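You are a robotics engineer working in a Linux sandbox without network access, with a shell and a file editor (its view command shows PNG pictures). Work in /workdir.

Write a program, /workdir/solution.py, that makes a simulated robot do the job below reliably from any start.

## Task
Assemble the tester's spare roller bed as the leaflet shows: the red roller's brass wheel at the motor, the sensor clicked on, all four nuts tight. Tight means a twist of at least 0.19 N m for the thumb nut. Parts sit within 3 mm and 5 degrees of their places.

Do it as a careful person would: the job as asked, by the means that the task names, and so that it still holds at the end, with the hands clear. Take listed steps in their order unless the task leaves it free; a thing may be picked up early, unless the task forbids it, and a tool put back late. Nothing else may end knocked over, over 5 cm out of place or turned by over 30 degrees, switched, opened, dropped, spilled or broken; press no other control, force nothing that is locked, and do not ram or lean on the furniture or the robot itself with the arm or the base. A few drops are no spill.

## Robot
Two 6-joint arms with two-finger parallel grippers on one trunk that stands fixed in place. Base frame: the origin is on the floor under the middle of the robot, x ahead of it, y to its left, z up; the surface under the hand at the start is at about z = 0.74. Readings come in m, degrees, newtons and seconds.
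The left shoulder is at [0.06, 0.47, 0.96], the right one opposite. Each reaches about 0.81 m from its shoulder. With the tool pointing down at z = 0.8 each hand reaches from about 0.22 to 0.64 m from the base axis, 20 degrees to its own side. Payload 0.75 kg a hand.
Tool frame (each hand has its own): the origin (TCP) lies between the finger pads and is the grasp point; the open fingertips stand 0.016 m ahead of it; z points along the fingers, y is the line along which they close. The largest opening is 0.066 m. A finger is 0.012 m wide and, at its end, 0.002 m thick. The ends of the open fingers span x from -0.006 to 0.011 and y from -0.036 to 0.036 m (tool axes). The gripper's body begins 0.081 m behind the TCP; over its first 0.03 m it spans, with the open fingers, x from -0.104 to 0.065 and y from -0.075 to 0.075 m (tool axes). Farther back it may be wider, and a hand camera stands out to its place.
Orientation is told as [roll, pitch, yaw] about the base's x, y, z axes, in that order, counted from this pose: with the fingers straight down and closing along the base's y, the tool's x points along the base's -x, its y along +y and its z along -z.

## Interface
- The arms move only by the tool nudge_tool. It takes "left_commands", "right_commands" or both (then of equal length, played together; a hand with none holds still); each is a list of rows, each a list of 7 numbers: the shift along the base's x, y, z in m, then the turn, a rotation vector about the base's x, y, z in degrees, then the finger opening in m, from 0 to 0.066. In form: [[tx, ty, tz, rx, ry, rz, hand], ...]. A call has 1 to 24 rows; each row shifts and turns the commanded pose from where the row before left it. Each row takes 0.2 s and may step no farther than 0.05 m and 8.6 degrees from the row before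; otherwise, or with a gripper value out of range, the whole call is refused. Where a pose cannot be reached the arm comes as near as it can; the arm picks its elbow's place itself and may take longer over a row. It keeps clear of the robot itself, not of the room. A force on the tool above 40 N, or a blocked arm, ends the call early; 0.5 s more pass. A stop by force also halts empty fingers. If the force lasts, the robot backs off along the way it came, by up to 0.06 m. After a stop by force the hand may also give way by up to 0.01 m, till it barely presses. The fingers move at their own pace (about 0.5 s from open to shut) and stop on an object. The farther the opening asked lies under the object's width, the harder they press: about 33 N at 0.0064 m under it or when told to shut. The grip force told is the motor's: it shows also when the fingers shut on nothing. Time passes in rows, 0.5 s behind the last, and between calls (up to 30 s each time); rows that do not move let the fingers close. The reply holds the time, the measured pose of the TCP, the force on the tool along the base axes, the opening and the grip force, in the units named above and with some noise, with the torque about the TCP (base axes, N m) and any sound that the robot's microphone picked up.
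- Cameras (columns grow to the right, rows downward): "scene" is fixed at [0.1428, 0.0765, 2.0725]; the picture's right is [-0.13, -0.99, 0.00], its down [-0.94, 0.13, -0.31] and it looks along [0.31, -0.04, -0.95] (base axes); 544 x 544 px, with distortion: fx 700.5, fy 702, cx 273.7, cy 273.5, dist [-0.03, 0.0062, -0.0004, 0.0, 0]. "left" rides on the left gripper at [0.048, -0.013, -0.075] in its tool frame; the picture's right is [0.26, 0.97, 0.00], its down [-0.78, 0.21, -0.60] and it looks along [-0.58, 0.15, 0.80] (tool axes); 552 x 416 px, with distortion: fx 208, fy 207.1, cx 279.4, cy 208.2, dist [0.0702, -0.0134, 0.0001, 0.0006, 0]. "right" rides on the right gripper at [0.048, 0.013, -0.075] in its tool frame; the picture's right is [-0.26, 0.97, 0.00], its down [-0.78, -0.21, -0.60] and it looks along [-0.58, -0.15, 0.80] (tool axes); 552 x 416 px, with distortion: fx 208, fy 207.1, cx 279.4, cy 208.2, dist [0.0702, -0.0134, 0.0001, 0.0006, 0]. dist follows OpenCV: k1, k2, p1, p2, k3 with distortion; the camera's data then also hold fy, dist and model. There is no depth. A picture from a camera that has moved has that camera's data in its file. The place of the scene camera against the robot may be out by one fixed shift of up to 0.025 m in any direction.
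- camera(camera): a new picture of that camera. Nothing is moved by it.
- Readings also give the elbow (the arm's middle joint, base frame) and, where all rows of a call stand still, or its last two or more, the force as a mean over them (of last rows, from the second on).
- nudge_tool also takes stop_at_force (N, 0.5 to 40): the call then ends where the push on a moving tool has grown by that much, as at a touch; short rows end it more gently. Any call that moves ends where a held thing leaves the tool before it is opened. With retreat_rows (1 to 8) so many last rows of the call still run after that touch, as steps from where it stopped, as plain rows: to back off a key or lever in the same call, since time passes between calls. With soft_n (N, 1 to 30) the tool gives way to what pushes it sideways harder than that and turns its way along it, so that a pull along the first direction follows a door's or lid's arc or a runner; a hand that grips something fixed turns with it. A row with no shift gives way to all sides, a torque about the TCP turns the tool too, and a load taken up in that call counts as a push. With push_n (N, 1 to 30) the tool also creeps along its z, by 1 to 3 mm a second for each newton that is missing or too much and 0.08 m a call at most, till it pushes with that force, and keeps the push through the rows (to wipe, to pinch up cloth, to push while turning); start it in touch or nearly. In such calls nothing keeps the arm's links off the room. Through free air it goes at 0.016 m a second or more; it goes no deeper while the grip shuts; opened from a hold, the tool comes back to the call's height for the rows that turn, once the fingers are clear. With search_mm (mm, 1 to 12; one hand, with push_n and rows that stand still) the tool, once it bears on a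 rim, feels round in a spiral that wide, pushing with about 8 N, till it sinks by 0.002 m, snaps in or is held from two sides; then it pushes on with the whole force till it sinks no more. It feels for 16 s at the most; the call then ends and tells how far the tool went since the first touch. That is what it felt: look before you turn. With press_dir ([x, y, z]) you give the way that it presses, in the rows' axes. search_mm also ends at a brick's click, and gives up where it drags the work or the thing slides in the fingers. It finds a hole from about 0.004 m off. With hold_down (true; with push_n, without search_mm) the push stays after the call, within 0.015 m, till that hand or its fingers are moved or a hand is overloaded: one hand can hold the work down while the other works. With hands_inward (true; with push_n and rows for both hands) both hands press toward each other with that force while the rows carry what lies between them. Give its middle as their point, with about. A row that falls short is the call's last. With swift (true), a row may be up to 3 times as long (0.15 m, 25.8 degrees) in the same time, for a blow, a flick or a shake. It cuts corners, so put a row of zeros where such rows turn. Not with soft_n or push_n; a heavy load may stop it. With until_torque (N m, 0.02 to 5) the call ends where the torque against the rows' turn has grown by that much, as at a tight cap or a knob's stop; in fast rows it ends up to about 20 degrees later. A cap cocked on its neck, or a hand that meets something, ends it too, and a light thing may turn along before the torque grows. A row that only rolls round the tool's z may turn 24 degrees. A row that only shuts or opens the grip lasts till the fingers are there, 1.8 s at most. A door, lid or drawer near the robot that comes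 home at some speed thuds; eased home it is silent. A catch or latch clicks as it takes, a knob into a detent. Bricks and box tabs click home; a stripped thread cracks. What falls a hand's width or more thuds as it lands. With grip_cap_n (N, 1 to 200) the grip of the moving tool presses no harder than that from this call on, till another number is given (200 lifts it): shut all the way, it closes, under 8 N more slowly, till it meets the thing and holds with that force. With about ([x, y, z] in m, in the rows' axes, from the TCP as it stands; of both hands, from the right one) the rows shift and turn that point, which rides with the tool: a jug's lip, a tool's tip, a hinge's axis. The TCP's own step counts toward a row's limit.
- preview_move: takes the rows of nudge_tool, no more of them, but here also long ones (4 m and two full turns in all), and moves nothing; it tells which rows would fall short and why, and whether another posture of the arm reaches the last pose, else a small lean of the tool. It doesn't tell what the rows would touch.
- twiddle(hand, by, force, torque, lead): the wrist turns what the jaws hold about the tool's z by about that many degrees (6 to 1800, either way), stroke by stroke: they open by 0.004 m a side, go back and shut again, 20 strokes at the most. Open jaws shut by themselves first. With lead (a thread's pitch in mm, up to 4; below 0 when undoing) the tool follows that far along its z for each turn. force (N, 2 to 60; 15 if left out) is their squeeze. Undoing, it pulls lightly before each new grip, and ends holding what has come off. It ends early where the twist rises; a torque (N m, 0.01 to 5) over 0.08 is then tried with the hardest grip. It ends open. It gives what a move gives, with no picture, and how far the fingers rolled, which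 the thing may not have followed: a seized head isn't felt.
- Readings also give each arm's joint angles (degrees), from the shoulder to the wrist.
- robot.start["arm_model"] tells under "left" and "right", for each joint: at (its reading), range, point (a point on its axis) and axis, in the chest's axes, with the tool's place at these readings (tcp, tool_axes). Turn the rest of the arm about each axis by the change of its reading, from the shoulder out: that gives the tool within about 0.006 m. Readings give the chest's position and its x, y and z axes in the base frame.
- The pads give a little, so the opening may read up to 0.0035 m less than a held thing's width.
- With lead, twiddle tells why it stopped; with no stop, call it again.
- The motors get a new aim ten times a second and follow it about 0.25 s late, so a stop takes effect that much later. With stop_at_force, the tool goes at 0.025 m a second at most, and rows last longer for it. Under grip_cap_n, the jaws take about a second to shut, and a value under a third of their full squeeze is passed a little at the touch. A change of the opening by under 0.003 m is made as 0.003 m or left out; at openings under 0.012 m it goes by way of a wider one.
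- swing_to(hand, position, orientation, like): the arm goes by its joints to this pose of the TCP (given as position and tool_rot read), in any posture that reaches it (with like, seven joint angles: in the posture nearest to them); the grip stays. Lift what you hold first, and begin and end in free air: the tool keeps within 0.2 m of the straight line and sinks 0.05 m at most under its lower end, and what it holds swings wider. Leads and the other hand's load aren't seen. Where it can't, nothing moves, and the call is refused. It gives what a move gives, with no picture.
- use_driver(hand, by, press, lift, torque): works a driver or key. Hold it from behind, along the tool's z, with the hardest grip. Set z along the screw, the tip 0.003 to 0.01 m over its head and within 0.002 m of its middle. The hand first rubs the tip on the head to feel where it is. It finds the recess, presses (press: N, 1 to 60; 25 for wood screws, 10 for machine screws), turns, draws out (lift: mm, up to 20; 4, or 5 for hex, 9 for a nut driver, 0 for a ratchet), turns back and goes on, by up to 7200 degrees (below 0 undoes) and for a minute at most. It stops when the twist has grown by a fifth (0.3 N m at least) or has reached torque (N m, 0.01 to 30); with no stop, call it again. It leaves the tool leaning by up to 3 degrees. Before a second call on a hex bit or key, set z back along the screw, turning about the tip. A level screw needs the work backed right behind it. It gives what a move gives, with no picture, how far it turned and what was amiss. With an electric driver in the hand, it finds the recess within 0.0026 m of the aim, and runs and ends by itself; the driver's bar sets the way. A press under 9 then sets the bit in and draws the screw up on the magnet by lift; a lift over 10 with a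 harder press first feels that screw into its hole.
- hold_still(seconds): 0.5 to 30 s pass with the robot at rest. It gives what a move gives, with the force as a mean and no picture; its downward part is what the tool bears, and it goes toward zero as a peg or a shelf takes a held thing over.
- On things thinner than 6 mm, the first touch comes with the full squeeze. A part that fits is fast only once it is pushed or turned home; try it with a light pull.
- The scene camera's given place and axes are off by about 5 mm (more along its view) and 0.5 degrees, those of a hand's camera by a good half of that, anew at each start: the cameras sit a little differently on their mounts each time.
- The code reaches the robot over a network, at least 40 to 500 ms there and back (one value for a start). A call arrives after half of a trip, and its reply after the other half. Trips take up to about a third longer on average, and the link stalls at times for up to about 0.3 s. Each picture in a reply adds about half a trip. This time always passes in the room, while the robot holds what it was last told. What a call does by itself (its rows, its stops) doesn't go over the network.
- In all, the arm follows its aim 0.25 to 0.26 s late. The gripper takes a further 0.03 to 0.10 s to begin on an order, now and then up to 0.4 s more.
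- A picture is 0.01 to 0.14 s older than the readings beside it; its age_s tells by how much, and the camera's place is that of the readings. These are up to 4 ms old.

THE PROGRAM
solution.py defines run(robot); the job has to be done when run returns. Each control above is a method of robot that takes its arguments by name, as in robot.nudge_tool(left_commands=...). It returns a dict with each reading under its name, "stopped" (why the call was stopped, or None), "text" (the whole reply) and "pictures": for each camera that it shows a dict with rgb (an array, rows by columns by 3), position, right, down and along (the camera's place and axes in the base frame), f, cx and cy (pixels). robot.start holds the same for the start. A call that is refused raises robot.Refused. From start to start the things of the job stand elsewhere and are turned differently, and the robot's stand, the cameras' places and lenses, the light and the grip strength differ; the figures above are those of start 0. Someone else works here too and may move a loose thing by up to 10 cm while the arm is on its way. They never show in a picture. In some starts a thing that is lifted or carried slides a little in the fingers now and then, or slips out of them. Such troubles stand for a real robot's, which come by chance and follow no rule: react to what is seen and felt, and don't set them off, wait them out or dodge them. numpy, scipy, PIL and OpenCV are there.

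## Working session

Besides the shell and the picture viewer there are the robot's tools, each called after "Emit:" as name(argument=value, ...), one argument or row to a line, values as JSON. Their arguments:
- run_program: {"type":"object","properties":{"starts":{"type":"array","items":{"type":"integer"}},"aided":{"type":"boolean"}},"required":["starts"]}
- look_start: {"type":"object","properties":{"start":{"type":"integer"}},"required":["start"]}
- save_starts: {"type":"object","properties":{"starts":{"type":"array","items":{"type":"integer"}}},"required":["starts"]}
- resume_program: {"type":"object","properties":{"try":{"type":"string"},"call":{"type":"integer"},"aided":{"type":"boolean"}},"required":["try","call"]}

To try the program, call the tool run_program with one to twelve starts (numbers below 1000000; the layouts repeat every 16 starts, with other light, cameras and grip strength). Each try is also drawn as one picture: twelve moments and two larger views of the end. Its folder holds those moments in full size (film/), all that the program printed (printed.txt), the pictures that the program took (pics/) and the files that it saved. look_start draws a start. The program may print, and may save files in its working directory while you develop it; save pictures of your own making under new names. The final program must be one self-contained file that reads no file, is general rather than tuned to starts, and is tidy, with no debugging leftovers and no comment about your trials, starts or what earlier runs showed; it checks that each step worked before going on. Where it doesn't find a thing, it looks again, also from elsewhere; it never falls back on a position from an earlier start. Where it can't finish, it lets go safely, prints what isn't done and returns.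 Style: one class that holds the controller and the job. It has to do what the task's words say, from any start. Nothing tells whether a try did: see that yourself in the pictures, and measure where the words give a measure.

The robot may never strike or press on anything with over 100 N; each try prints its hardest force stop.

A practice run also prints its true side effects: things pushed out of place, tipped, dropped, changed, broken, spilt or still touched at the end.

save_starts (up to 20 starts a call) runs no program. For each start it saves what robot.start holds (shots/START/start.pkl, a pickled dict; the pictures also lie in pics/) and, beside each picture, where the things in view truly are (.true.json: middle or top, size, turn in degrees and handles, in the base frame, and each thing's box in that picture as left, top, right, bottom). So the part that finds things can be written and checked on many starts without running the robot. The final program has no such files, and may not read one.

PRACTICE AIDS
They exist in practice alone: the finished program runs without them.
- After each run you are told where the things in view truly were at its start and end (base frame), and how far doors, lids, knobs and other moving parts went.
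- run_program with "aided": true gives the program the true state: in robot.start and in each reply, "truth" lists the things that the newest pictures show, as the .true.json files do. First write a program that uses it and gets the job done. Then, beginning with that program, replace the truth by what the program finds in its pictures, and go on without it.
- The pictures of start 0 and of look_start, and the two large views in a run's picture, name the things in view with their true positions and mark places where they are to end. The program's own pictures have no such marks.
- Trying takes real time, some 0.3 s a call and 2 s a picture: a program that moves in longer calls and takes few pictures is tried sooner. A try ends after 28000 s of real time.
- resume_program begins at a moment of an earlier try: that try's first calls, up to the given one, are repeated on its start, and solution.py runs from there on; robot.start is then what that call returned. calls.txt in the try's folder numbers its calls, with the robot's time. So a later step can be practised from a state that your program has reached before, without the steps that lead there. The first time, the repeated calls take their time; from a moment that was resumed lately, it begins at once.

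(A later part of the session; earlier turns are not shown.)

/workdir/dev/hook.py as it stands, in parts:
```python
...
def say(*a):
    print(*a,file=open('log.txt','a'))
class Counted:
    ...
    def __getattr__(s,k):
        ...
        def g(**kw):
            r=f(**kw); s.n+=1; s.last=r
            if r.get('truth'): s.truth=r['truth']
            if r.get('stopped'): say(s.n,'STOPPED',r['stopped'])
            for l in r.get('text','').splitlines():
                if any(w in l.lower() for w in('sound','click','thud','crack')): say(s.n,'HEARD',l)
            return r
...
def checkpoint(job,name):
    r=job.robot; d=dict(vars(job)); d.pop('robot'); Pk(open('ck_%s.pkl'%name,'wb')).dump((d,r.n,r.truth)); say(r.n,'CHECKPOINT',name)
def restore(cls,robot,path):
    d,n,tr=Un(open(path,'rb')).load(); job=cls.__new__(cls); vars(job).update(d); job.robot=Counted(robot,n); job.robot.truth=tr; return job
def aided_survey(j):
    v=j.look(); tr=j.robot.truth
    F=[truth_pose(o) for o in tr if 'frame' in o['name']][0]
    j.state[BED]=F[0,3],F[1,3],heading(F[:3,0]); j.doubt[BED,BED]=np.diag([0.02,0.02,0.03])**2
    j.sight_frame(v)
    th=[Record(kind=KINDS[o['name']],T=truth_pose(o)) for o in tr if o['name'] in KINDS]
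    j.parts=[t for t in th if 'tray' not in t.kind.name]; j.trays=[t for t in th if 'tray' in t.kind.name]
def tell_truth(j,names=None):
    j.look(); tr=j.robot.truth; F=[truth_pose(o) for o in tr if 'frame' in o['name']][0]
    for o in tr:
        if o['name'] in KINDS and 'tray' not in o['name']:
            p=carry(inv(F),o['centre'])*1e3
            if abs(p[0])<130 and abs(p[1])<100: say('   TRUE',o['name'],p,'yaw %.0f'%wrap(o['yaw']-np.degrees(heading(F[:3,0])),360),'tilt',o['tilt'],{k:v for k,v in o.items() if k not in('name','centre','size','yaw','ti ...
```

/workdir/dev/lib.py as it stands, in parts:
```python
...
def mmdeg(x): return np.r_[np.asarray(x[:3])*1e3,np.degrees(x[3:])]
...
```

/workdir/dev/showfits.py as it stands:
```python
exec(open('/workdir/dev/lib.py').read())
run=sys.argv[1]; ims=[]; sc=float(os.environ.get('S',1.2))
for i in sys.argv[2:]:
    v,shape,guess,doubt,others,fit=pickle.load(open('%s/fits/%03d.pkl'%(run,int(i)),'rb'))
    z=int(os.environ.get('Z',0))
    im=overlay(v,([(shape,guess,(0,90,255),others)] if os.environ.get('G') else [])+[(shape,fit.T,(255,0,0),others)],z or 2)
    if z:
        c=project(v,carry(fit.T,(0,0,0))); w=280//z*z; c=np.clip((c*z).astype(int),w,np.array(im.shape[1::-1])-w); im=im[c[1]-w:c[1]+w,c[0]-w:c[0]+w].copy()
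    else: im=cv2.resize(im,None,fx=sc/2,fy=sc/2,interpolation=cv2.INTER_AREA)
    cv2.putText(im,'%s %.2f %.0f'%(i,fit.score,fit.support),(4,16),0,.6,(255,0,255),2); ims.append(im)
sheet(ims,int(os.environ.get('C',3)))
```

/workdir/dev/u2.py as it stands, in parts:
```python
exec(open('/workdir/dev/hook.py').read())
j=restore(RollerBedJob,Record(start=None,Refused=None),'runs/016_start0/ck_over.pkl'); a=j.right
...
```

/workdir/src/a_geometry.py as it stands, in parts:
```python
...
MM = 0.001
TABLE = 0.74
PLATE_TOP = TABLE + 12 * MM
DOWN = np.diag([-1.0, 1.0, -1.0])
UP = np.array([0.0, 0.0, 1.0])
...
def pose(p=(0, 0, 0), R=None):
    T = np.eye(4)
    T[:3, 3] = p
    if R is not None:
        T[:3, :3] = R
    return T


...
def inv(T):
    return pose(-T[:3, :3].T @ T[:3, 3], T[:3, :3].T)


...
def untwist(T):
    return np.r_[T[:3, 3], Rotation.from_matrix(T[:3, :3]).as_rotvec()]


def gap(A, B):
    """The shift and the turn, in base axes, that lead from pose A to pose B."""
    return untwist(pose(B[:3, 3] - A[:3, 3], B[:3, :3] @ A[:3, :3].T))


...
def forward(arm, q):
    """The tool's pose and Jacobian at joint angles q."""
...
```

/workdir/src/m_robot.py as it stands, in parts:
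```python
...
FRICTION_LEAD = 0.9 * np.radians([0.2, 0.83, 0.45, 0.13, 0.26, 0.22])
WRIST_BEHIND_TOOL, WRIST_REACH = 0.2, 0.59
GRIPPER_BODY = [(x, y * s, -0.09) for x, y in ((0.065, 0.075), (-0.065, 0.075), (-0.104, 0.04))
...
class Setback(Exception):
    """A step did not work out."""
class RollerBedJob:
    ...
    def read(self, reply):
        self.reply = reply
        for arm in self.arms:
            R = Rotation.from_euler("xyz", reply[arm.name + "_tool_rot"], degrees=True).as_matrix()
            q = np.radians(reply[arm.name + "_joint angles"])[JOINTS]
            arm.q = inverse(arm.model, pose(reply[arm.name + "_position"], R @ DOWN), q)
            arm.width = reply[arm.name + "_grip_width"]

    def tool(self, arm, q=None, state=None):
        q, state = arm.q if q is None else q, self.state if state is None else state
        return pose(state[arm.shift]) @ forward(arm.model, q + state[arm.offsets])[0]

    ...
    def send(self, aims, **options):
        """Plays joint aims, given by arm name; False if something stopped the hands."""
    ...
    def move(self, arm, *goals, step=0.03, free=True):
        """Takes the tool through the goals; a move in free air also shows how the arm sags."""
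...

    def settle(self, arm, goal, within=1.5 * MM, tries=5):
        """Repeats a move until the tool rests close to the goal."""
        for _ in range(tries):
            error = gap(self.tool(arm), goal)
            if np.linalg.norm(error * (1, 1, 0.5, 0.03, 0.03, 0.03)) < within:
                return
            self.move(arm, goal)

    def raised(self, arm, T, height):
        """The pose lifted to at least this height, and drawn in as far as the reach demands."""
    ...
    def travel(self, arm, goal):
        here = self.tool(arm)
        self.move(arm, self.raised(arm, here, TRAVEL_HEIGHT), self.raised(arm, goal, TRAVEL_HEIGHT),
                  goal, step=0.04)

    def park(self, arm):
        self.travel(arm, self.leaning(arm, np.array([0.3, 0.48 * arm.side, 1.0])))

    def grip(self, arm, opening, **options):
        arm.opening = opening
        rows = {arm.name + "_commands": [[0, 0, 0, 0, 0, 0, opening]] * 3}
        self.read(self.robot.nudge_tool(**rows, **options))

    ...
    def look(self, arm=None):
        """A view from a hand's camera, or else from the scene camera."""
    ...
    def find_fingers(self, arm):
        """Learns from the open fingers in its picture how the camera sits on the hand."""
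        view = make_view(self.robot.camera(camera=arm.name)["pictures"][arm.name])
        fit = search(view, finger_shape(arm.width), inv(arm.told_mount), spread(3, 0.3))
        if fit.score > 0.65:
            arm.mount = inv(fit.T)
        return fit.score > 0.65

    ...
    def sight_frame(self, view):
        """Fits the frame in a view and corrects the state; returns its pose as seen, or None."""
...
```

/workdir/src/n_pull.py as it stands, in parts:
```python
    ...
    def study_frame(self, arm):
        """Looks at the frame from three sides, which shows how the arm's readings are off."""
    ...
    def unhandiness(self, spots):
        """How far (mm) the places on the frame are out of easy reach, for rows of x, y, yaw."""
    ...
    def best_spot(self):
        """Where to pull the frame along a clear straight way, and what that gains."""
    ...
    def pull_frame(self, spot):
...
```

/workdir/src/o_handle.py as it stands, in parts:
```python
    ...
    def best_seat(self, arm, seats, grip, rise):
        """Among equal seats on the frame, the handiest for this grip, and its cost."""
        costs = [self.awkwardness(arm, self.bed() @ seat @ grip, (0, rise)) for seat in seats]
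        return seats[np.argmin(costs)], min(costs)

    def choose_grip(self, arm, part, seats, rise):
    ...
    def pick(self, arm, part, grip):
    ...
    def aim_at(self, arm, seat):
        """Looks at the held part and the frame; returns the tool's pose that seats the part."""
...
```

View /workdir/pics/a.png

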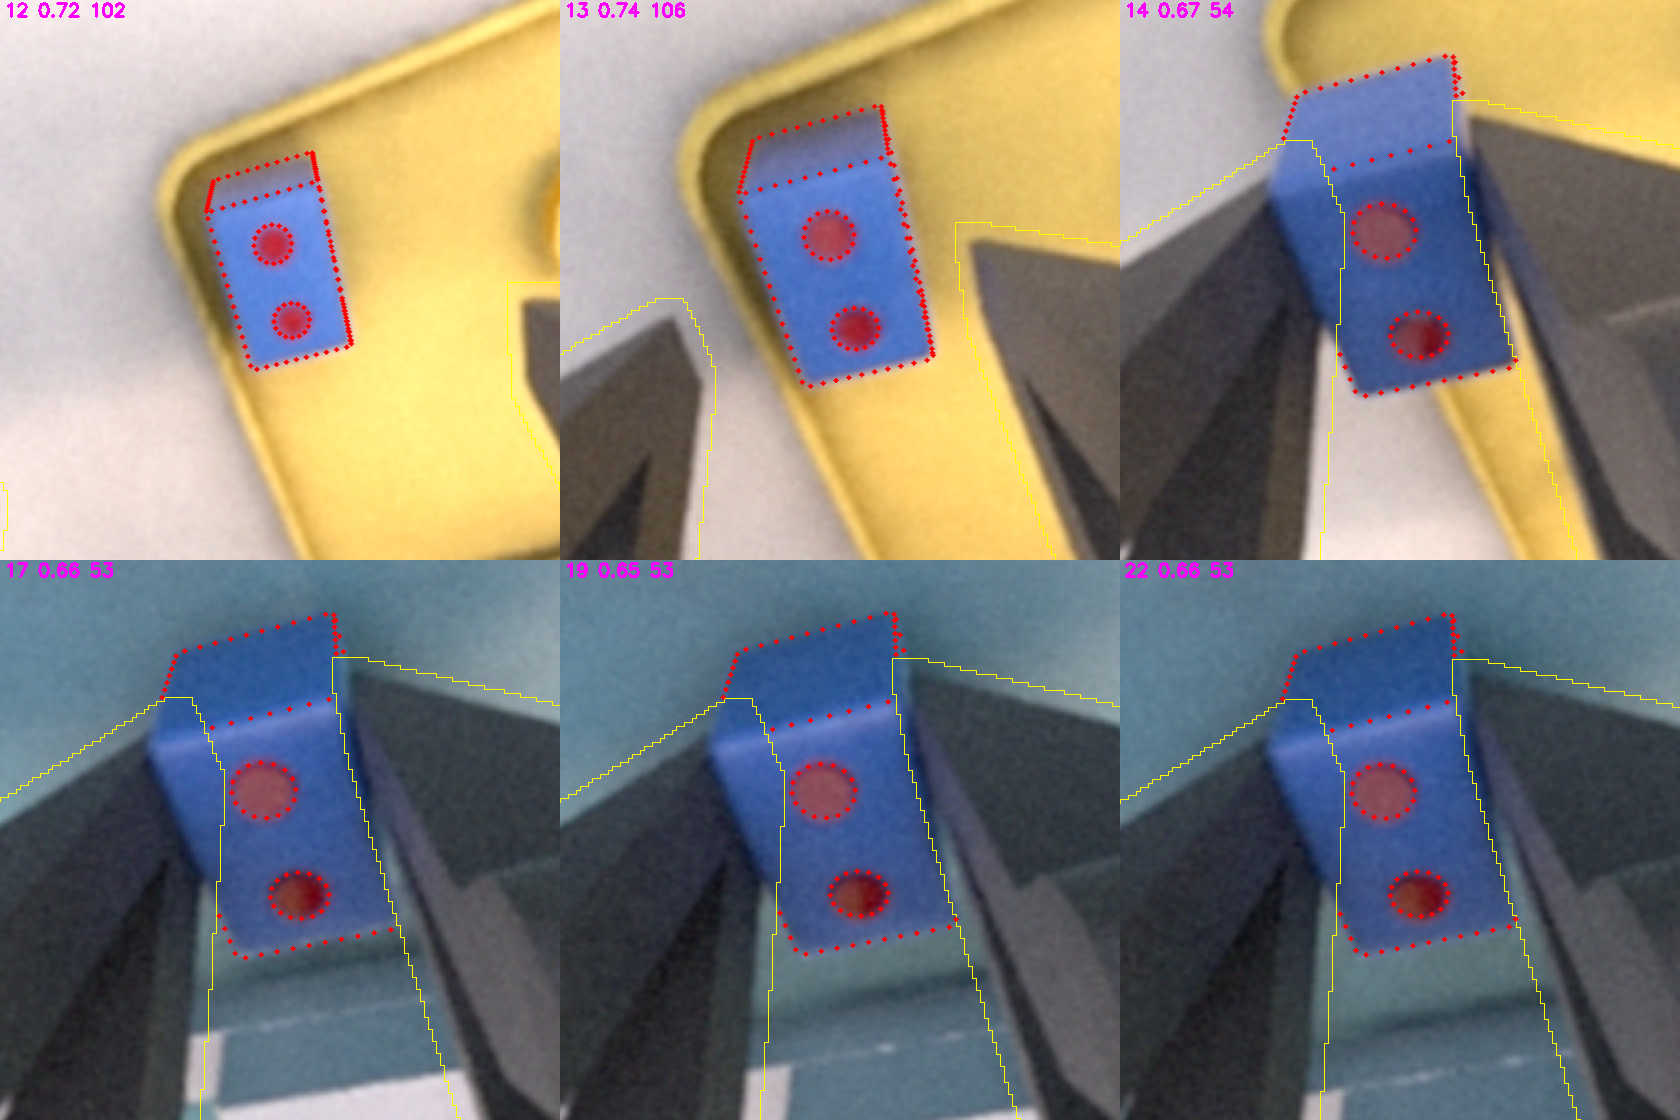

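```bash
cd /workdir && python3 - <<'E'
p='src/m_robot.py'; s=open(p).read()
s=s.replace("WRIST_BEHIND_TOOL, WRIST_REACH","STIFFNESS = np.array([43, 265, 227, 10.4, 37, 10.4])\nWRIST_BEHIND_TOOL, WRIST_REACH",1)
s=s.replace('''    def settle(self''','''    def press(self, arm, *newtons):
        """Bears straight down with each of these forces in turn, from where the tool is."""
        give = -forward(arm.model, arm.q)[1][2] / STIFFNESS
        if not self.send({arm.name: arm.q + arm.sag + np.outer(newtons, give)}):
            raise Setback("the hand met something")

    def settle(self''')
open(p,'w').write(s)
p='dev/hook.py'; s=open(p).read()
s=s.replace("""                if any(w in l.lower() for w in('sound','click','thud','crack')): say(s.n,'HEARD',l)""","""                if k!='camera' and not l.startswith(('time','left_','right_','chest','left joints','right joints','stopped')): say(s.n,'TEXT',l[:300])""")
open(p,'w').write(s)
E
cat > solution.py <<'E'
exec(open('/workdir/dev/hook.py').read())
def run(robot):
    global JOB
    JOB=j=restore(RollerBedJob,robot,'/workdir/runs/016_start0/ck_over.pkl')
    a=j.right; part=a.held; G=pose(UP*-0.0135)@j.tool(a)
    j.move(a,pose(UP*-1*MM)@G,step=0.004,free=False); say(mmdeg(gap(G,j.tool(a))),j.reply['right_force']); tell_truth(j)
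    for f in (4,8,12,16,20,25):
        j.press(a,f/2,f,f); say(f,mmdeg(gap(G,j.tool(a))),j.reply['right_force']); tell_truth(j)
    j.press(a,10,0,-4,-4);  say(mmdeg(gap(G,j.tool(a))),j.reply['right_force']); tell_truth(j)
    j.press(a,0); j.grip(a,0.035); j.park(a); tell_truth(j)
    say(j.robot.truth)
E
```

```text
(no output)
```

Emit:
resume_program(
  try="016_start0",
  call=60,
  aided=true,
)

```text
start 0: the program ran to its end; ended at 140 s after 20 calls; force stops 0; side effects: none; picture: runs/017_start0/film.png
truly, at the start (base frame, m): roller bed frame middle [0.536, 0.031, 0.77], turned -90.0 degrees; drive roller middle [0.612, 0.284, 0.759], turned -83.0 degrees; idle roller middle [0.593, 0.378, 0.759], turned -83.0 degrees; idle roller middle [0.599, 0.331, 0.759], turned -83.0 degrees; idle roller middle [0.61, 0.235, 0.759], turned -83.0 degrees; clamp bar middle [0.58, -0.235, 0.758], turned -90.0 degrees; clamp bar middle [0.661, -0.219, 0.758], turned 108.0 degrees; speed sensor middle [0.479, -0.35, 0.756], turned -95.0 degrees; thumb nut middle [0.515, -0.133, 0.751], turned 90.0 degrees; thumb nut middle [0.493, -0.185, 0.751], turned 90.0 degrees; thumb nut middle [0.436, -0.257, 0.747], turned -140.0 degrees; thumb nut middle [0.493, -0.289, 0.751], turned 90.0 degrees; clamp tray middle [0.56, -0.235, 0.746], turned -90.0 degrees; roller tray middle [0.602, 0.306, 0.748], turned -83.0 degrees
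truly, at the end (base frame, m): roller bed frame middle [0.326, 0.019, 0.77], turned -90.0 degrees; drive roller middle [0.612, 0.284, 0.759], turned -83.0 degrees; idle roller middle [0.593, 0.378, 0.759], turned -83.0 degrees; idle roller middle [0.599, 0.331, 0.759], turned -83.0 degrees; idle roller middle [0.61, 0.235, 0.759], turned -83.0 degrees; clamp bar middle [0.58, -0.235, 0.758], turned -90.0 degrees; clamp bar middle [0.661, -0.219, 0.758], turned 108.0 degrees; speed sensor middle [0.307, 0.019, 0.765], turned -90.0 degrees; thumb nut middle [0.515, -0.133, 0.751], turned 90.0 degrees; thumb nut middle [0.493, -0.185, 0.751], turned 90.0 degrees; thumb nut middle [0.436, -0.257, 0.747], turned -140.0 degrees; thumb nut middle [0.493, -0.289, 0.751], turned 90.0 degrees; playmat middle [0.536, 0.562, 0.76], its own corners [[0.465, 0.656, 0.745], [0.483, 0.478, 0.746], [0.608, 0.467, 0.778], [0.596, 0.656, 0.745]], 29% lying open; mat tray middle [0.535, 0.565, 0.757], turned -90.0 degrees; roller tray middle [0.602, 0.306, 0.748], turned -83.0 degrees; clamp tray middle [0.56, -0.235, 0.746], turned -90.0 degrees
```

```bash
cd /workdir && ls runs | tail -2; cat runs/017*/log.txt | cut -c1-600
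```

```text
016_start0
017_start0
[ 0.27 -0.91  1.52  0.09 -0.02  0.05] [-4.5, -9.5, -0.7]
   TRUE speed sensor [ 0.  -0.5 15. ] yaw 0 tilt 1 {}
4 [ 0.37 -0.82  1.32  0.2  -0.11  0.04] [3.6, 6.2, 2.9]
   TRUE speed sensor [ 0.  -0.5 14. ] yaw 0 tilt 1 {}
8 [ 0.48 -0.82  1.23  0.3  -0.11  0.04] [4.7, 11.0, 8.2]
   TRUE speed sensor [ 0.  -0.5 14. ] yaw 0 tilt 1 {}
12 [ 0.49 -0.82  1.24  0.39 -0.    0.04] [2.4, 3.3, 9.5]
   TRUE speed sensor [ 0.  -0.5 14. ] yaw 0 tilt 1 {}
16 [ 0.4  -1.21  1.06  0.59  0.1   0.13] [7.2, 12.2, 13.7]
   TRUE speed sensor [ 1.  -0.5 14. ] yaw 0 tilt 1 {}
71 TEXT heard: snap
20 [ 0.22 -1.42  0.17  0.79  0.11  0.11] [-1.0, -0.8, 15.1]
   TRUE speed sensor [ 0.  -0.5 13. ] yaw 0 tilt 1 {}
25 [ 0.15 -1.43 -0.02  1.09  0.02  0.1 ] [6.7, 13.2, 22.8]
   TRUE speed sensor [ 0.  -0.5 13. ] yaw 0 tilt 0 {}
[-0.05 -1.45 -0.03  1.1  -0.08  0.2 ] [-5.1, -6.9, -7.5]
   TRUE speed sensor [ 0.  -0.5 13. ] yaw 0 tilt 0 {}
   TRUE speed sensor [ 0.  -0.5 13. ] yaw 0 tilt 0 {}
[{'name': 'roller bed frame', 'centre': [0.326, 0.019, 0.77], 'size': [0.23, 0.193, 0.06], 'yaw': -90.0, 'tilt': 0, 'foot_top_z': [0.74, 0.8]}, {'name': 'drive roller', 'centre': [0.612, 0.284, 0.759], 'size': [0.025, 0.144, 0.025], 'yaw': -83.0, 'tilt': 7, 'foot_top_z': [0.745, 0.773]}, {'name': 'idle roller', 'centre': [0.593, 0.378, 0.759], 'size': [0.02, 0.128, 0.02], 'yaw': -83.0, 'tilt': 7, 'foot_top_z': [0.748, 0.77]}, {'name': 'idle roller', 'centre': [0.599, 0.331, 0.759], 'size': [0.02, 0.128, 0.02], 'yaw': -83.0, 'tilt': 7, 'foot_top_z': [0.748, 0.77]}, {'name': 'idle roller', 'cent
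```

```bash
cd /workdir && sed -i 's/PLATE_TOP = TABLE + 12 \* MM/PLATE_TOP = TABLE + 13 * MM/' src/a_geometry.py && cat >> src/o_handle.py <<'E'

    def lower_into(self, arm, seat, clearance, within):
        """Lines the held part up just over its seat and lowers it; returns the height it rests at."""
        goal = self.aim_at(arm, seat)
        self.settle(arm, pose(UP * clearance) @ goal, within=3 * MM)
        goal = self.aim_at(arm, seat)
        self.settle(arm, pose(UP * clearance) @ goal, within)
        say('  over',mmdeg(gap(pose(UP*clearance)@goal,self.tool(arm))))
        self.move(arm, pose(UP * -3 * MM) @ goal, step=0.005, free=False)
        say('  down',mmdeg(gap(goal,self.tool(arm))),self.reply[arm.name+'_force'])
        return gap(goal, self.tool(arm))[2]

    def let_go(self, arm):
        part, arm.held = arm.held, None
        self.press(arm, 0)
        here = self.tool(arm)
        part.T = here @ part.in_hand
        self.grip(arm, arm.width + 0.008)
        self.move(arm, self.raised(arm, here @ pose((0, 0, -0.03)), 0), step=0.01)
E
cat > solution.py <<'E'
exec(open('/workdir/dev/hook.py').read())
def fetch(j,a,part,seat,rise):
    seats=[seat@s for s in part.kind.alike]
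    g=j.choose_grip(a,part,seats,rise); say(part.kind.name,'grip',mmdeg(untwist(g@pose(R=DOWN))) if g is not None else None)
    j.pick(a,part,g)
    say('in hand',mmdeg(untwist(g@part.in_hand)))
    seat=j.best_seat(a,seats,g,rise)[0]; say('seat',mmdeg(untwist(seat)))
    j.travel(a,j.raised(a,j.bed()@seat@inv(part.in_hand),j.bed()[2,3]+0.085))
    return seat
def run(robot):
    global JOB
    r=Counted(robot); JOB=j=RollerBedJob(r)
    for a in j.arms: j.find_fingers(a)
    for a in j.arms: j.park(a)
    aided_survey(j)
    for a in j.arms: j.study_frame(a)
    for _ in range(3):
        spot,gain=j.best_spot(); say('at',j.state[BED]*[1e3,1e3,57.3],j.unhandiness(j.state[None,BED]),'spot',spot*[1e3,1e3,57.3],gain)
        if gain<6: break
        j.pull_frame(spot); j.sight_frame(j.look())
    checkpoint(j,'pulled')
    a=j.right; part=[p for p in j.parts if p.kind is SENSOR][0]
    part.seat=fetch(j,a,part,pose((0,0,0.0233)),0.03)
    j.lower_into(a,part.seat,0.012,0.8*MM)
    j.press(a,8,16,22,25,25); j.let_go(a); j.fitted.append(part); j.park(a); tell_truth(j)
    checkpoint(j,'sensor')
    a=j.left
    for part,x in zip(sorted([p for p in j.parts if 'roller' in p.kind.name],key=lambda p:p.kind is IDLE_ROLLER),NOTCHES):
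        part.seat=fetch(j,a,part,pose((x*MM,0,AXLE_Z*MM)),0.03)
        j.lower_into(a,part.seat,0.02,1.2*MM); j.let_go(a); j.fitted.append(part)
    j.park(a); tell_truth(j)
    checkpoint(j,'rollers')
    a=j.right
    for part,y in zip(sorted([p for p in j.parts if p.kind is BAR],key=lambda p:p.T[0,3]),(RAIL_Y,-RAIL_Y)):
        part.seat=fetch(j,a,part,pose((0,y*MM,(RAIL_TOP+11.6)*MM)),0.03)
        checkpoint(j,'bar%d'%y)
        j.lower_into(a,part.seat,0.024,0.7*MM); j.let_go(a); j.fitted.append(part)
    j.park(a); tell_truth(j)
    checkpoint(j,'bars')
E
```

```text
(no output)
```

Emit:
run_program(
  starts=[2],
  aided=true,
)

```text
start 2: the program crashed; ended at 219 s after 94 calls; force stops 0; side effects: none; picture: runs/018_start2/film.png
truly, at the start (base frame, m): roller bed frame middle [0.43, 0.048, 0.77], turned -103.0 degrees; drive roller middle [0.549, 0.302, 0.759], turned -82.0 degrees; idle roller middle [0.528, 0.396, 0.759], turned -82.0 degrees; idle roller middle [0.535, 0.349, 0.759], turned -82.0 degrees; idle roller middle [0.548, 0.254, 0.759], turned -82.0 degrees; clamp bar middle [0.53, -0.235, 0.758], turned -90.0 degrees; clamp bar middle [0.58, -0.235, 0.758], turned -90.0 degrees; speed sensor middle [0.455, -0.335, 0.756], turned -90.0 degrees; thumb nut middle [0.465, -0.133, 0.751], turned 90.0 degrees; thumb nut middle [0.443, -0.185, 0.751], turned 90.0 degrees; thumb nut middle [0.467, -0.268, 0.751], turned 48.0 degrees; thumb nut middle [0.303, -0.337, 0.747], turned -54.0 degrees; clamp tray middle [0.51, -0.235, 0.746], turned -90.0 degrees; roller tray middle [0.538, 0.324, 0.748], turned -82.0 degrees
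truly, at the end (base frame, m): roller bed frame middle [0.335, 0.028, 0.77], turned -83.0 degrees; drive roller middle [0.318, 0.093, 0.772], turned -83.0 degrees; idle roller middle [0.526, 0.396, 0.759], turned -82.0 degrees; idle roller middle [0.535, 0.349, 0.759], turned -82.0 degrees; idle roller middle [0.548, 0.254, 0.759], turned -82.0 degrees; clamp bar middle [0.53, -0.235, 0.758], turned -90.0 degrees; clamp bar middle [0.58, -0.235, 0.758], turned -90.0 degrees; speed sensor middle [0.317, 0.026, 0.765], turned -83.0 degrees; thumb nut middle [0.465, -0.133, 0.751], turned 90.0 degrees; thumb nut middle [0.443, -0.185, 0.751], turned 90.0 degrees; thumb nut middle [0.467, -0.268, 0.751], turned 48.0 degrees; thumb nut middle [0.303, -0.337, 0.747], turned -54.0 degrees; roller tray middle [0.538, 0.324, 0.748], turned -82.0 degrees; playmat middle [0.486, 0.562, 0.76], its own corners [[0.415, 0.656, 0.745], [0.433, 0.478, 0.746], [0.558, 0.467, 0.778], [0.546, 0.656, 0.745]], 29% lying open; mat tray middle [0.485, 0.565, 0.757], turned -90.0 degrees; roller bed leaflet middle [0.774, 0.088, 0.873], turned -90.0 degrees
Traceback (most recent call last):
  File "solution.py", line 29, in run
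    part.seat=fetch(j,a,part,pose((x*MM,0,AXLE_Z*MM)),0.03)
              ~~~~~^^^^^^^^^^^^^^^^^^^^^^^^^^^^^^^^^^^^^^^^
  File "solution.py", line 5, in fetch
    j.pick(a,part,g)
    ~~~~~~^^^^^^^^^^
  File "all.py", line 917, in pick
    self.move(arm, self.raised(arm, self.tool(arm), goal[2, 3] + 0.04), step=0.015)
    ~~~~~~~~~^^^^^^^^^^^^^^^^^^^^^^^^^^^^^^^^^^^^^^^^^^^^^^^^^^^^^^^^^^^^^^^^^^^^^^
  File "all.py", line 638, in move
    raise Setback("the hand met something")
<run_path>.Setback: the hand met something
```

```bash
cd /workdir && cat runs/018*/log.txt | tail -n +10| cut -c1-160
```

```text
at [ 412.68   46.78 -103.04] [88.98] spot [320.    15.   -84.01] 81.64282586561436
22 fit9 2060 score 0.75 sup 338 [ 1.01 -1.23 -0.85 -0.1  -0.   -0.1 ] 0.5s
29 fit10 2060 score 0.74 sup 270 [-0.72 -1.91  0.22  0.16 -0.01 -0.08] 0.6s
43 fit11 2060 score 0.72 sup 1141 [-2.77  0.47  3.47 -0.13  0.03 -0.1 ] 0.7s
at [315.08  16.55 276.35] [6.93] spot [310.    25.   270.02] 1.238869087102266
43 CHECKPOINT pulled
sensor grip [ 0.  0.  1.  0.  0. 90.]
45 fit12 sensor score 0.80 sup 115 [ 5.69 -6.04 -1.77  0.3  -0.89 -1.62] 0.3s
47 fit13 sensor score 0.84 sup 120 [-0.04  0.08 -0.    0.06 -0.15  0.38] 0.3s
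width 0.019 0.019400000000000004
52 fit14 sensor score 0.78 sup 66 [ 0.22  0.85 -0.03  0.18  0.64 -0.05] 0.2s
in hand [ 0.22  0.69 -1.59  0.19  0.62 -0.19]
seat [ 0.   0.  23.3  0.   0.   0. ]
54 fit15 sensor score 0.86 sup 73 [ 0.05  0.16  0.03 -0.68  0.5  -0.14] 0.2s
54 fit16 2060 score 0.67 sup 319 [-4.52  0.37 -0.72 -0.24 -0.06 -0.07] 0.7s
56 fit17 sensor score 0.78 sup 66 [-0.04  0.31 -1.83 -2.55 -0.34  0.31] 0.2s
56 fit18 2060 score 0.69 sup 237 [-0.22 -0.61 -0.01 -0.1   0.19  0.03] 0.6s
  over [-0.51 -1.2  -0.84 -0.26  0.19  0.08]
  down [ 0.31  0.53  1.01  0.2  -0.16 -0.24] [-2.3, -3.6, 0.4]
63 TEXT heard: snap
   TRUE speed sensor [-0.21  0.39 12.  ] yaw 0 tilt 0 {}
68 CHECKPOINT sensor
red roller grip [ 0.  6.  8.  0.  0. 90.]
70 fit19 red roller score 0.76 sup 127 [ 5.29 -0.68 -0.46  0.57 -0.   -0.66] 0.5s
72 fit20 red roller score 0.75 sup 123 [ 0.25 -0.01 -0.22  0.27  0.   -0.08] 0.4s
width 0.0192 0.01975376681190274
76 fit21 red roller score 0.79 sup 98 [ 0.08 -0.49  0.11 -0.22  0.1  -0.43] 0.3s
in hand [ 0.08 -0.17 -0.06 -0.3   0.32 -0.47]
seat [-67.    0.   18.7   0.    0.    0. ]
78 fit22 red roller score 0.80 sup 97 [ 0.03  0.   -1.12 -1.    0.    0.18] 0.3s
78 fit23 2060 score 0.69 sup 217 [-0.09 -0.33  0.67 -0.06 -0.12  0.02] 0.6s
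80 fit24 red roller score 0.77 sup 95 [-0.01  0.01 -0.02 -0.07 -0.    0.02] 0.3s
80 fit25 2060 score 0.62 sup 144 [ 0.15 -0.48  0.9  -0.15 -0.09 -0.06] 0.6s
  over [-0.29 -0.36 -0.58 -0.33 -0.23 -0.03]
  down [-0.49 -0.19  0.85 -0.21 -0.16 -0.06] [-1.8, 2.8, -0.2]
idle roller grip [ 0.  0.  8.  0.  0. 90.]
89 fit26 idle roller score 0.70 sup 102 [ 4.17  0.81  0.42  0.54 -0.   -0.7 ] 0.4s
91 fit27 idle roller score 0.72 sup 93 [ 0.55 -0.1  -0.84  0.72  0.   -0.22] 0.3s
width 0.019 0.01975376681190274
94 STOPPED stopped in row 6 (left hand): the held thing left the tool; the commanded pose is now the measured one
```

```bash
cd /workdir && python3 dev/showfits.py runs/018_start2 19 20 21 25 26 27; tail -8 runs/018_start2/calls.txt; ls runs/018_start2/film
```

```text
87 197.5 s nudge_tool
88 208.5 s nudge_tool
89 208.9 s camera
90 211.3 s nudge_tool
91 211.7 s camera
92 214.3 s nudge_tool
93 216.0 s nudge_tool
94 218.4 s nudge_tool
00_0s.png
01_15s.png
02_33s.png
03_45s.png
04_62s.png
05_82s.png
06_100s.png
07_116s.png
08_138s.png
09_157s.png
10_180s.png
11_219s.png
```

View /workdir/pics/a.png

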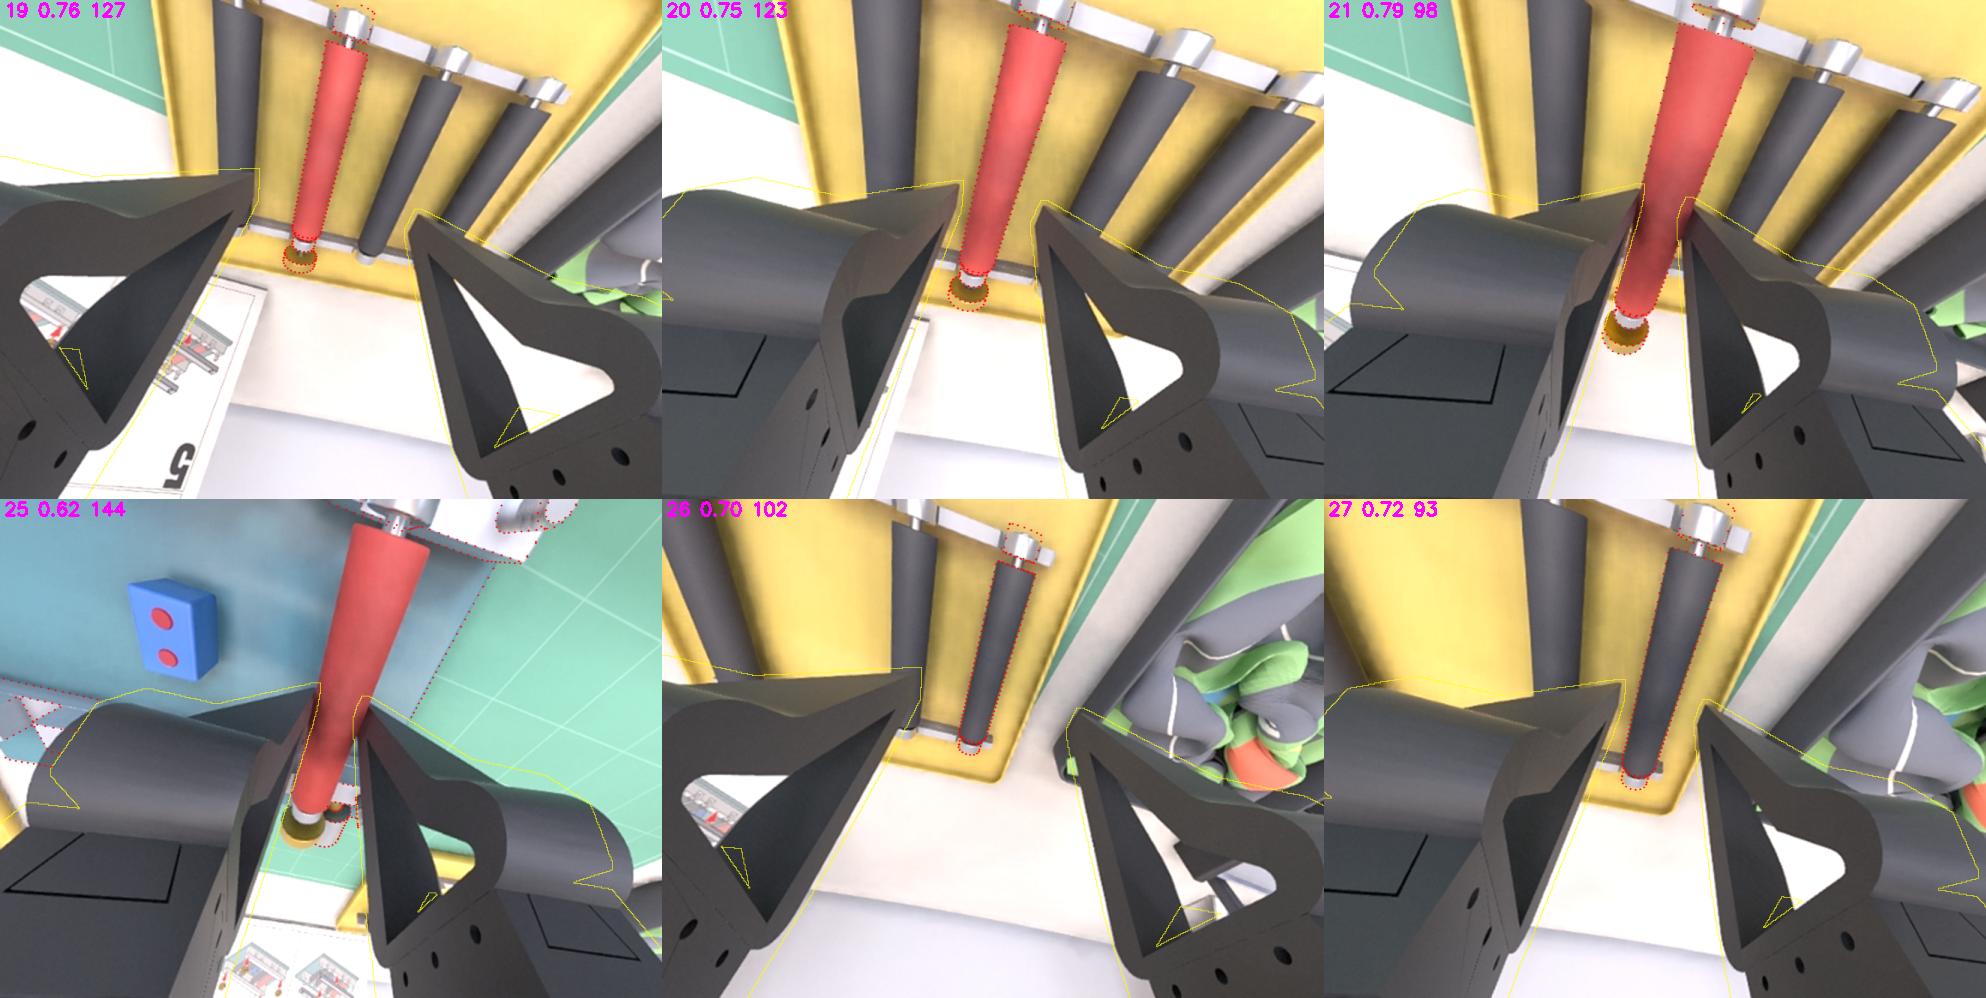

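```bash
cd /workdir && cat > solution.py <<'E'
exec(open('/workdir/dev/hook.py').read())
def fetch(j,a,part,seat,rise):
    seats=[seat@s for s in part.kind.alike]
    g=j.choose_grip(a,part,seats,rise); say(part.kind.name,'grip',mmdeg(untwist(g@pose(R=DOWN))) if g is not None else None)
    for k in range(3):
        try: j.pick(a,part,g); break
        except Setback as e: say('SETBACK',e); a.held=None
    say('in hand',mmdeg(untwist(g@part.in_hand)))
    seat=j.best_seat(a,seats,g,rise)[0]; say('seat',mmdeg(untwist(seat)))
    j.travel(a,j.raised(a,j.bed()@seat@inv(part.in_hand),j.bed()[2,3]+0.085))
    return seat
def run(robot):
    global JOB
    JOB=j=restore(RollerBedJob,robot,'/workdir/runs/018_start2/ck_sensor.pkl')
    a=j.left
    for part,x in zip(sorted([p for p in j.parts if 'roller' in p.kind.name],key=lambda p:p.kind is IDLE_ROLLER),NOTCHES):
        part.seat=fetch(j,a,part,pose((x*MM,0,AXLE_Z*MM)),0.03)
        j.lower_into(a,part.seat,0.02,1.2*MM); j.let_go(a); j.fitted.append(part)
    j.park(a); tell_truth(j)
    checkpoint(j,'rollers')
    a=j.right
    for part,y in zip(sorted([p for p in j.parts if p.kind is BAR],key=lambda p:p.T[0,3]),(RAIL_Y,-RAIL_Y)):
        part.seat=fetch(j,a,part,pose((0,y*MM,(RAIL_TOP+11.6)*MM)),0.03)
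        checkpoint(j,'bar%d'%y)
        j.lower_into(a,part.seat,0.024,0.7*MM); j.let_go(a); j.fitted.append(part)
    j.park(a); tell_truth(j)
    checkpoint(j,'bars')
E
```

```text
(no output)
```

Emit:
resume_program(
  try="018_start2",
  call=68,
  aided=true,
)

```text
start 2: the program ran to its end; ended at 430 s after 132 calls; force stops 0; side effects: none; picture: runs/019_start2/film.png
truly, at the start (base frame, m): roller bed frame middle [0.43, 0.048, 0.77], turned -103.0 degrees; drive roller middle [0.549, 0.302, 0.759], turned -82.0 degrees; idle roller middle [0.528, 0.396, 0.759], turned -82.0 degrees; idle roller middle [0.535, 0.349, 0.759], turned -82.0 degrees; idle roller middle [0.548, 0.254, 0.759], turned -82.0 degrees; clamp bar middle [0.53, -0.235, 0.758], turned -90.0 degrees; clamp bar middle [0.58, -0.235, 0.758], turned -90.0 degrees; speed sensor middle [0.455, -0.335, 0.756], turned -90.0 degrees; thumb nut middle [0.465, -0.133, 0.751], turned 90.0 degrees; thumb nut middle [0.443, -0.185, 0.751], turned 90.0 degrees; thumb nut middle [0.467, -0.268, 0.751], turned 48.0 degrees; thumb nut middle [0.303, -0.337, 0.747], turned -54.0 degrees; clamp tray middle [0.51, -0.235, 0.746], turned -90.0 degrees; roller tray middle [0.538, 0.324, 0.748], turned -82.0 degrees
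truly, at the end (base frame, m): roller bed frame middle [0.335, 0.028, 0.77], turned -83.0 degrees; drive roller middle [0.318, 0.093, 0.772], turned -83.0 degrees; idle roller middle [0.315, 0.058, 0.778], turned -78.0 degrees; idle roller middle [0.323, -0.007, 0.778], turned -84.0 degrees; idle roller middle [0.324, -0.041, 0.772], turned -83.0 degrees; clamp bar middle [0.404, 0.035, 0.778], turned -84.0 degrees; clamp bar middle [0.255, 0.017, 0.786], turned -83.0 degrees; speed sensor middle [0.317, 0.026, 0.765], turned -83.0 degrees; thumb nut middle [0.465, -0.133, 0.751], turned 90.0 degrees; thumb nut middle [0.443, -0.185, 0.751], turned 90.0 degrees; thumb nut middle [0.467, -0.268, 0.751], turned 48.0 degrees; thumb nut middle [0.303, -0.337, 0.747], turned -54.0 degrees; playmat middle [0.486, 0.562, 0.76], its own corners [[0.415, 0.656, 0.745], [0.433, 0.478, 0.746], [0.558, 0.467, 0.778], [0.546, 0.656, 0.745]], 29% lying open; mat tray middle [0.485, 0.565, 0.757], turned -90.0 degrees; roller tray middle [0.538, 0.324, 0.748], turned -82.0 degrees; clamp tray middle [0.51, -0.235, 0.746], turned -90.0 degrees
```

```bash
cd /workdir && cat runs/019*/log.txt | tail -n +13| cut -c1-160 | grep -v 'fit.*roller'
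```

```text
  down [-0.33 -0.8   2.78 -0.29 -0.14 -0.45] [-4.9, 7.2, 2.6]
idle roller grip [ 0.  0.  8.  0.  0. 90.]
width 0.019 0.01975376681190274
94 STOPPED stopped in row 6 (left hand): the held thing left the tool; the commanded pose is now the measured one
SETBACK the hand met something
width 0.019 0.01975376681190274
in hand [ 0.08 -0.16  0.43 -0.72  0.25 -0.01]
seat [-33.    0.   18.7   0.    0.    0. ]
104 fit13 2060 score 0.62 sup 237 [ 0.16 -0.21  0.97  0.06 -0.01  0.01] 0.6s
106 fit15 2060 score 0.66 sup 208 [ 0.13 -0.31  0.46 -0.   -0.04 -0.02] 0.6s
  over [ 0.78  0.38  1.43  0.27 -0.    0.05]
  down [ 0.59 -0.86  6.75 -0.22 -0.18 -0.18] [-7.3, 12.3, 12.3]
idle roller grip [ 0.  0.  8.  0.  0. 90.]
width 0.019 0.01975376681190274
in hand [ 0.17  0.27  0.02  0.08  0.13 -0.64]
seat [33.   0.  18.7  0.   0.   0. ]
125 fit20 2060 score 0.65 sup 253 [-0.03  0.14  0.65 -0.15 -0.13  0.11] 0.6s
127 fit22 2060 score 0.69 sup 190 [-0.12 -0.39  0.39 -0.13 -0.14 -0.  ] 0.6s
  over [ 0.17  0.05 -1.16  0.09 -0.23 -0.28]
  down [ 1.12 -0.44  6.44 -0.28 -0.39 -0.12] [-4.5, 7.7, 8.1]
idle roller grip [ 0.  0.  8.  0.  0. 90.]
width 0.019 0.01975376681190274
in hand [ 0.13  0.72 -1.27  0.04  0.15 -0.21]
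seat [67.   0.  18.7  0.   0.   0. ]
142 fit27 2060 score 0.63 sup 265 [-0.05 -0.21  0.49 -0.15 -0.13  0.11] 0.6s
144 fit29 2060 score 0.62 sup 180 [-0.35 -0.63  0.15 -0.13 -0.12  0.09] 0.6s
  over [-0.52  0.65 -1.43  0.12  0.08  0.14]
  down [-1.75 -0.78  2.55 -0.15 -0.27 -0.19] [-7.0, 15.4, -0.7]
   TRUE drive roller [-66.59   9.55  19.  ] yaw 0 tilt 7 {}
   TRUE idle roller [-32.21   2.31  25.  ] yaw 5 tilt 38 {}
   TRUE idle roller [33.28  2.32 25.  ] yaw -1 tilt 9 {}
   TRUE idle roller [67.15 -0.83 19.  ] yaw 0 tilt 7 {}
   TRUE speed sensor [-0.21  0.39 12.  ] yaw 0 tilt 0 {}
155 CHECKPOINT rollers
clamp bar grip [  1.67  -0.     7.04   9.42  -0.   179.75]
158 fit30 clamp bar score 0.96 sup 144 [ 3.95 -1.73 -1.66 -0.29 -0.44 -0.77] 0.4s
160 fit31 clamp bar score 0.91 sup 141 [ 0.09 -0.62  0.75  1.56 -0.27 -0.11] 0.4s
width 0.0154 0.01600000000000001
165 fit32 clamp bar score 0.73 sup 79 [ 1.18  0.19 -0.28 -0.44  0.43  0.16] 0.3s
in hand [ 0.85  0.18 -1.68 -0.41  0.54  0.02]
seat [ 0.  61.  38.6  0.   0.   0. ]
166 CHECKPOINT bar61
167 fit33 clamp bar score 0.82 sup 92 [-0.55  0.15 -0.44 -0.58  0.04 -0.13] 0.3s
167 fit34 2060 score 0.67 sup 140 [-1.07  1.65 -0.53  0.08  0.15 -0.05] 0.6s
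169 fit35 clamp bar score 0.83 sup 96 [-0.35  0.04 -0.16 -0.48  0.1  -0.  ] 0.3s
169 fit36 2060 score 0.65 sup 134 [-0.58  1.47  0.26  0.11  0.11 -0.06] 0.6s
  over [ 1.1   0.56  2.63  0.17 -0.11 -0.  ]
  down [ 2.34  3.17 18.27  1.52 -1.   -0.04] [-4.7, -7.5, 10.9]
clamp bar grip [  0.    0.    6.5   0.    0.  180. ]
180 fit37 clamp bar score 0.97 sup 149 [ 4.8  -1.56 -1.45  0.7  -0.35 -0.74] 0.5s
182 fit38 clamp bar score 0.93 sup 142 [ 0.11 -0.3   1.04  1.33 -0.23 -0.12] 0.4s
width 0.0154 0.01600000000000001
187 fit39 clamp bar score 0.73 sup 84 [ 1.18  0.2  -1.06 -0.35  0.72  0.04] 0.3s
in hand [ 0.61  0.2  -1.24 -0.35  0.94  0.21]
seat [  0.  -61.   38.6   0.    0.    0. ]
188 CHECKPOINT bar-61
189 fit40 clamp bar score 0.84 sup 101 [-0.96  0.14 -0.39 -0.84 -0.14 -0.12] 0.3s
189 fit41 2060 score 0.61 sup 126 [-0.05  1.27  0.04  0.25  0.06 -0.07] 0.6s
191 fit42 clamp bar score 0.84 sup 102 [-0.15  0.06 -0.13 -0.85  0.04  0.04] 0.3s
191 fit43 2060 score 0.68 sup 113 [-0.02  1.02  0.07  0.19  0.05 -0.04] 0.4s
  over [-0.13 -0.22 -0.54  0.05  0.02  0.06]
  down [-1.02  0.09 -0.    0.4  -0.11 -0.13] [-2.3, -3.3, -2.7]
   TRUE drive roller [-66.59   9.55  19.  ] yaw 0 tilt 7 {}
   TRUE idle roller [-32.21   2.31  25.  ] yaw 5 tilt 38 {}
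   TRUE idle roller [33.28  2.32 25.  ] yaw -1 tilt 10 {}
   TRUE idle roller [67.15 -0.83 19.  ] yaw 0 tilt 7 {}
   TRUE clamp bar [ 1.46 87.84 25.  ] yaw -1 tilt 163 {}
   TRUE clamp bar [  1.17 -62.24  33.  ] yaw 0 tilt 2 {}
   TRUE speed sensor [-0.21  0.39 12.  ] yaw 0 tilt 0 {}
200 CHECKPOINT bars
```

```bash
cd /workdir && S=1.7 C=2 python3 dev/showfits.py runs/019_start2 20 22 27 34 35 43
```

```text
(no output)
```

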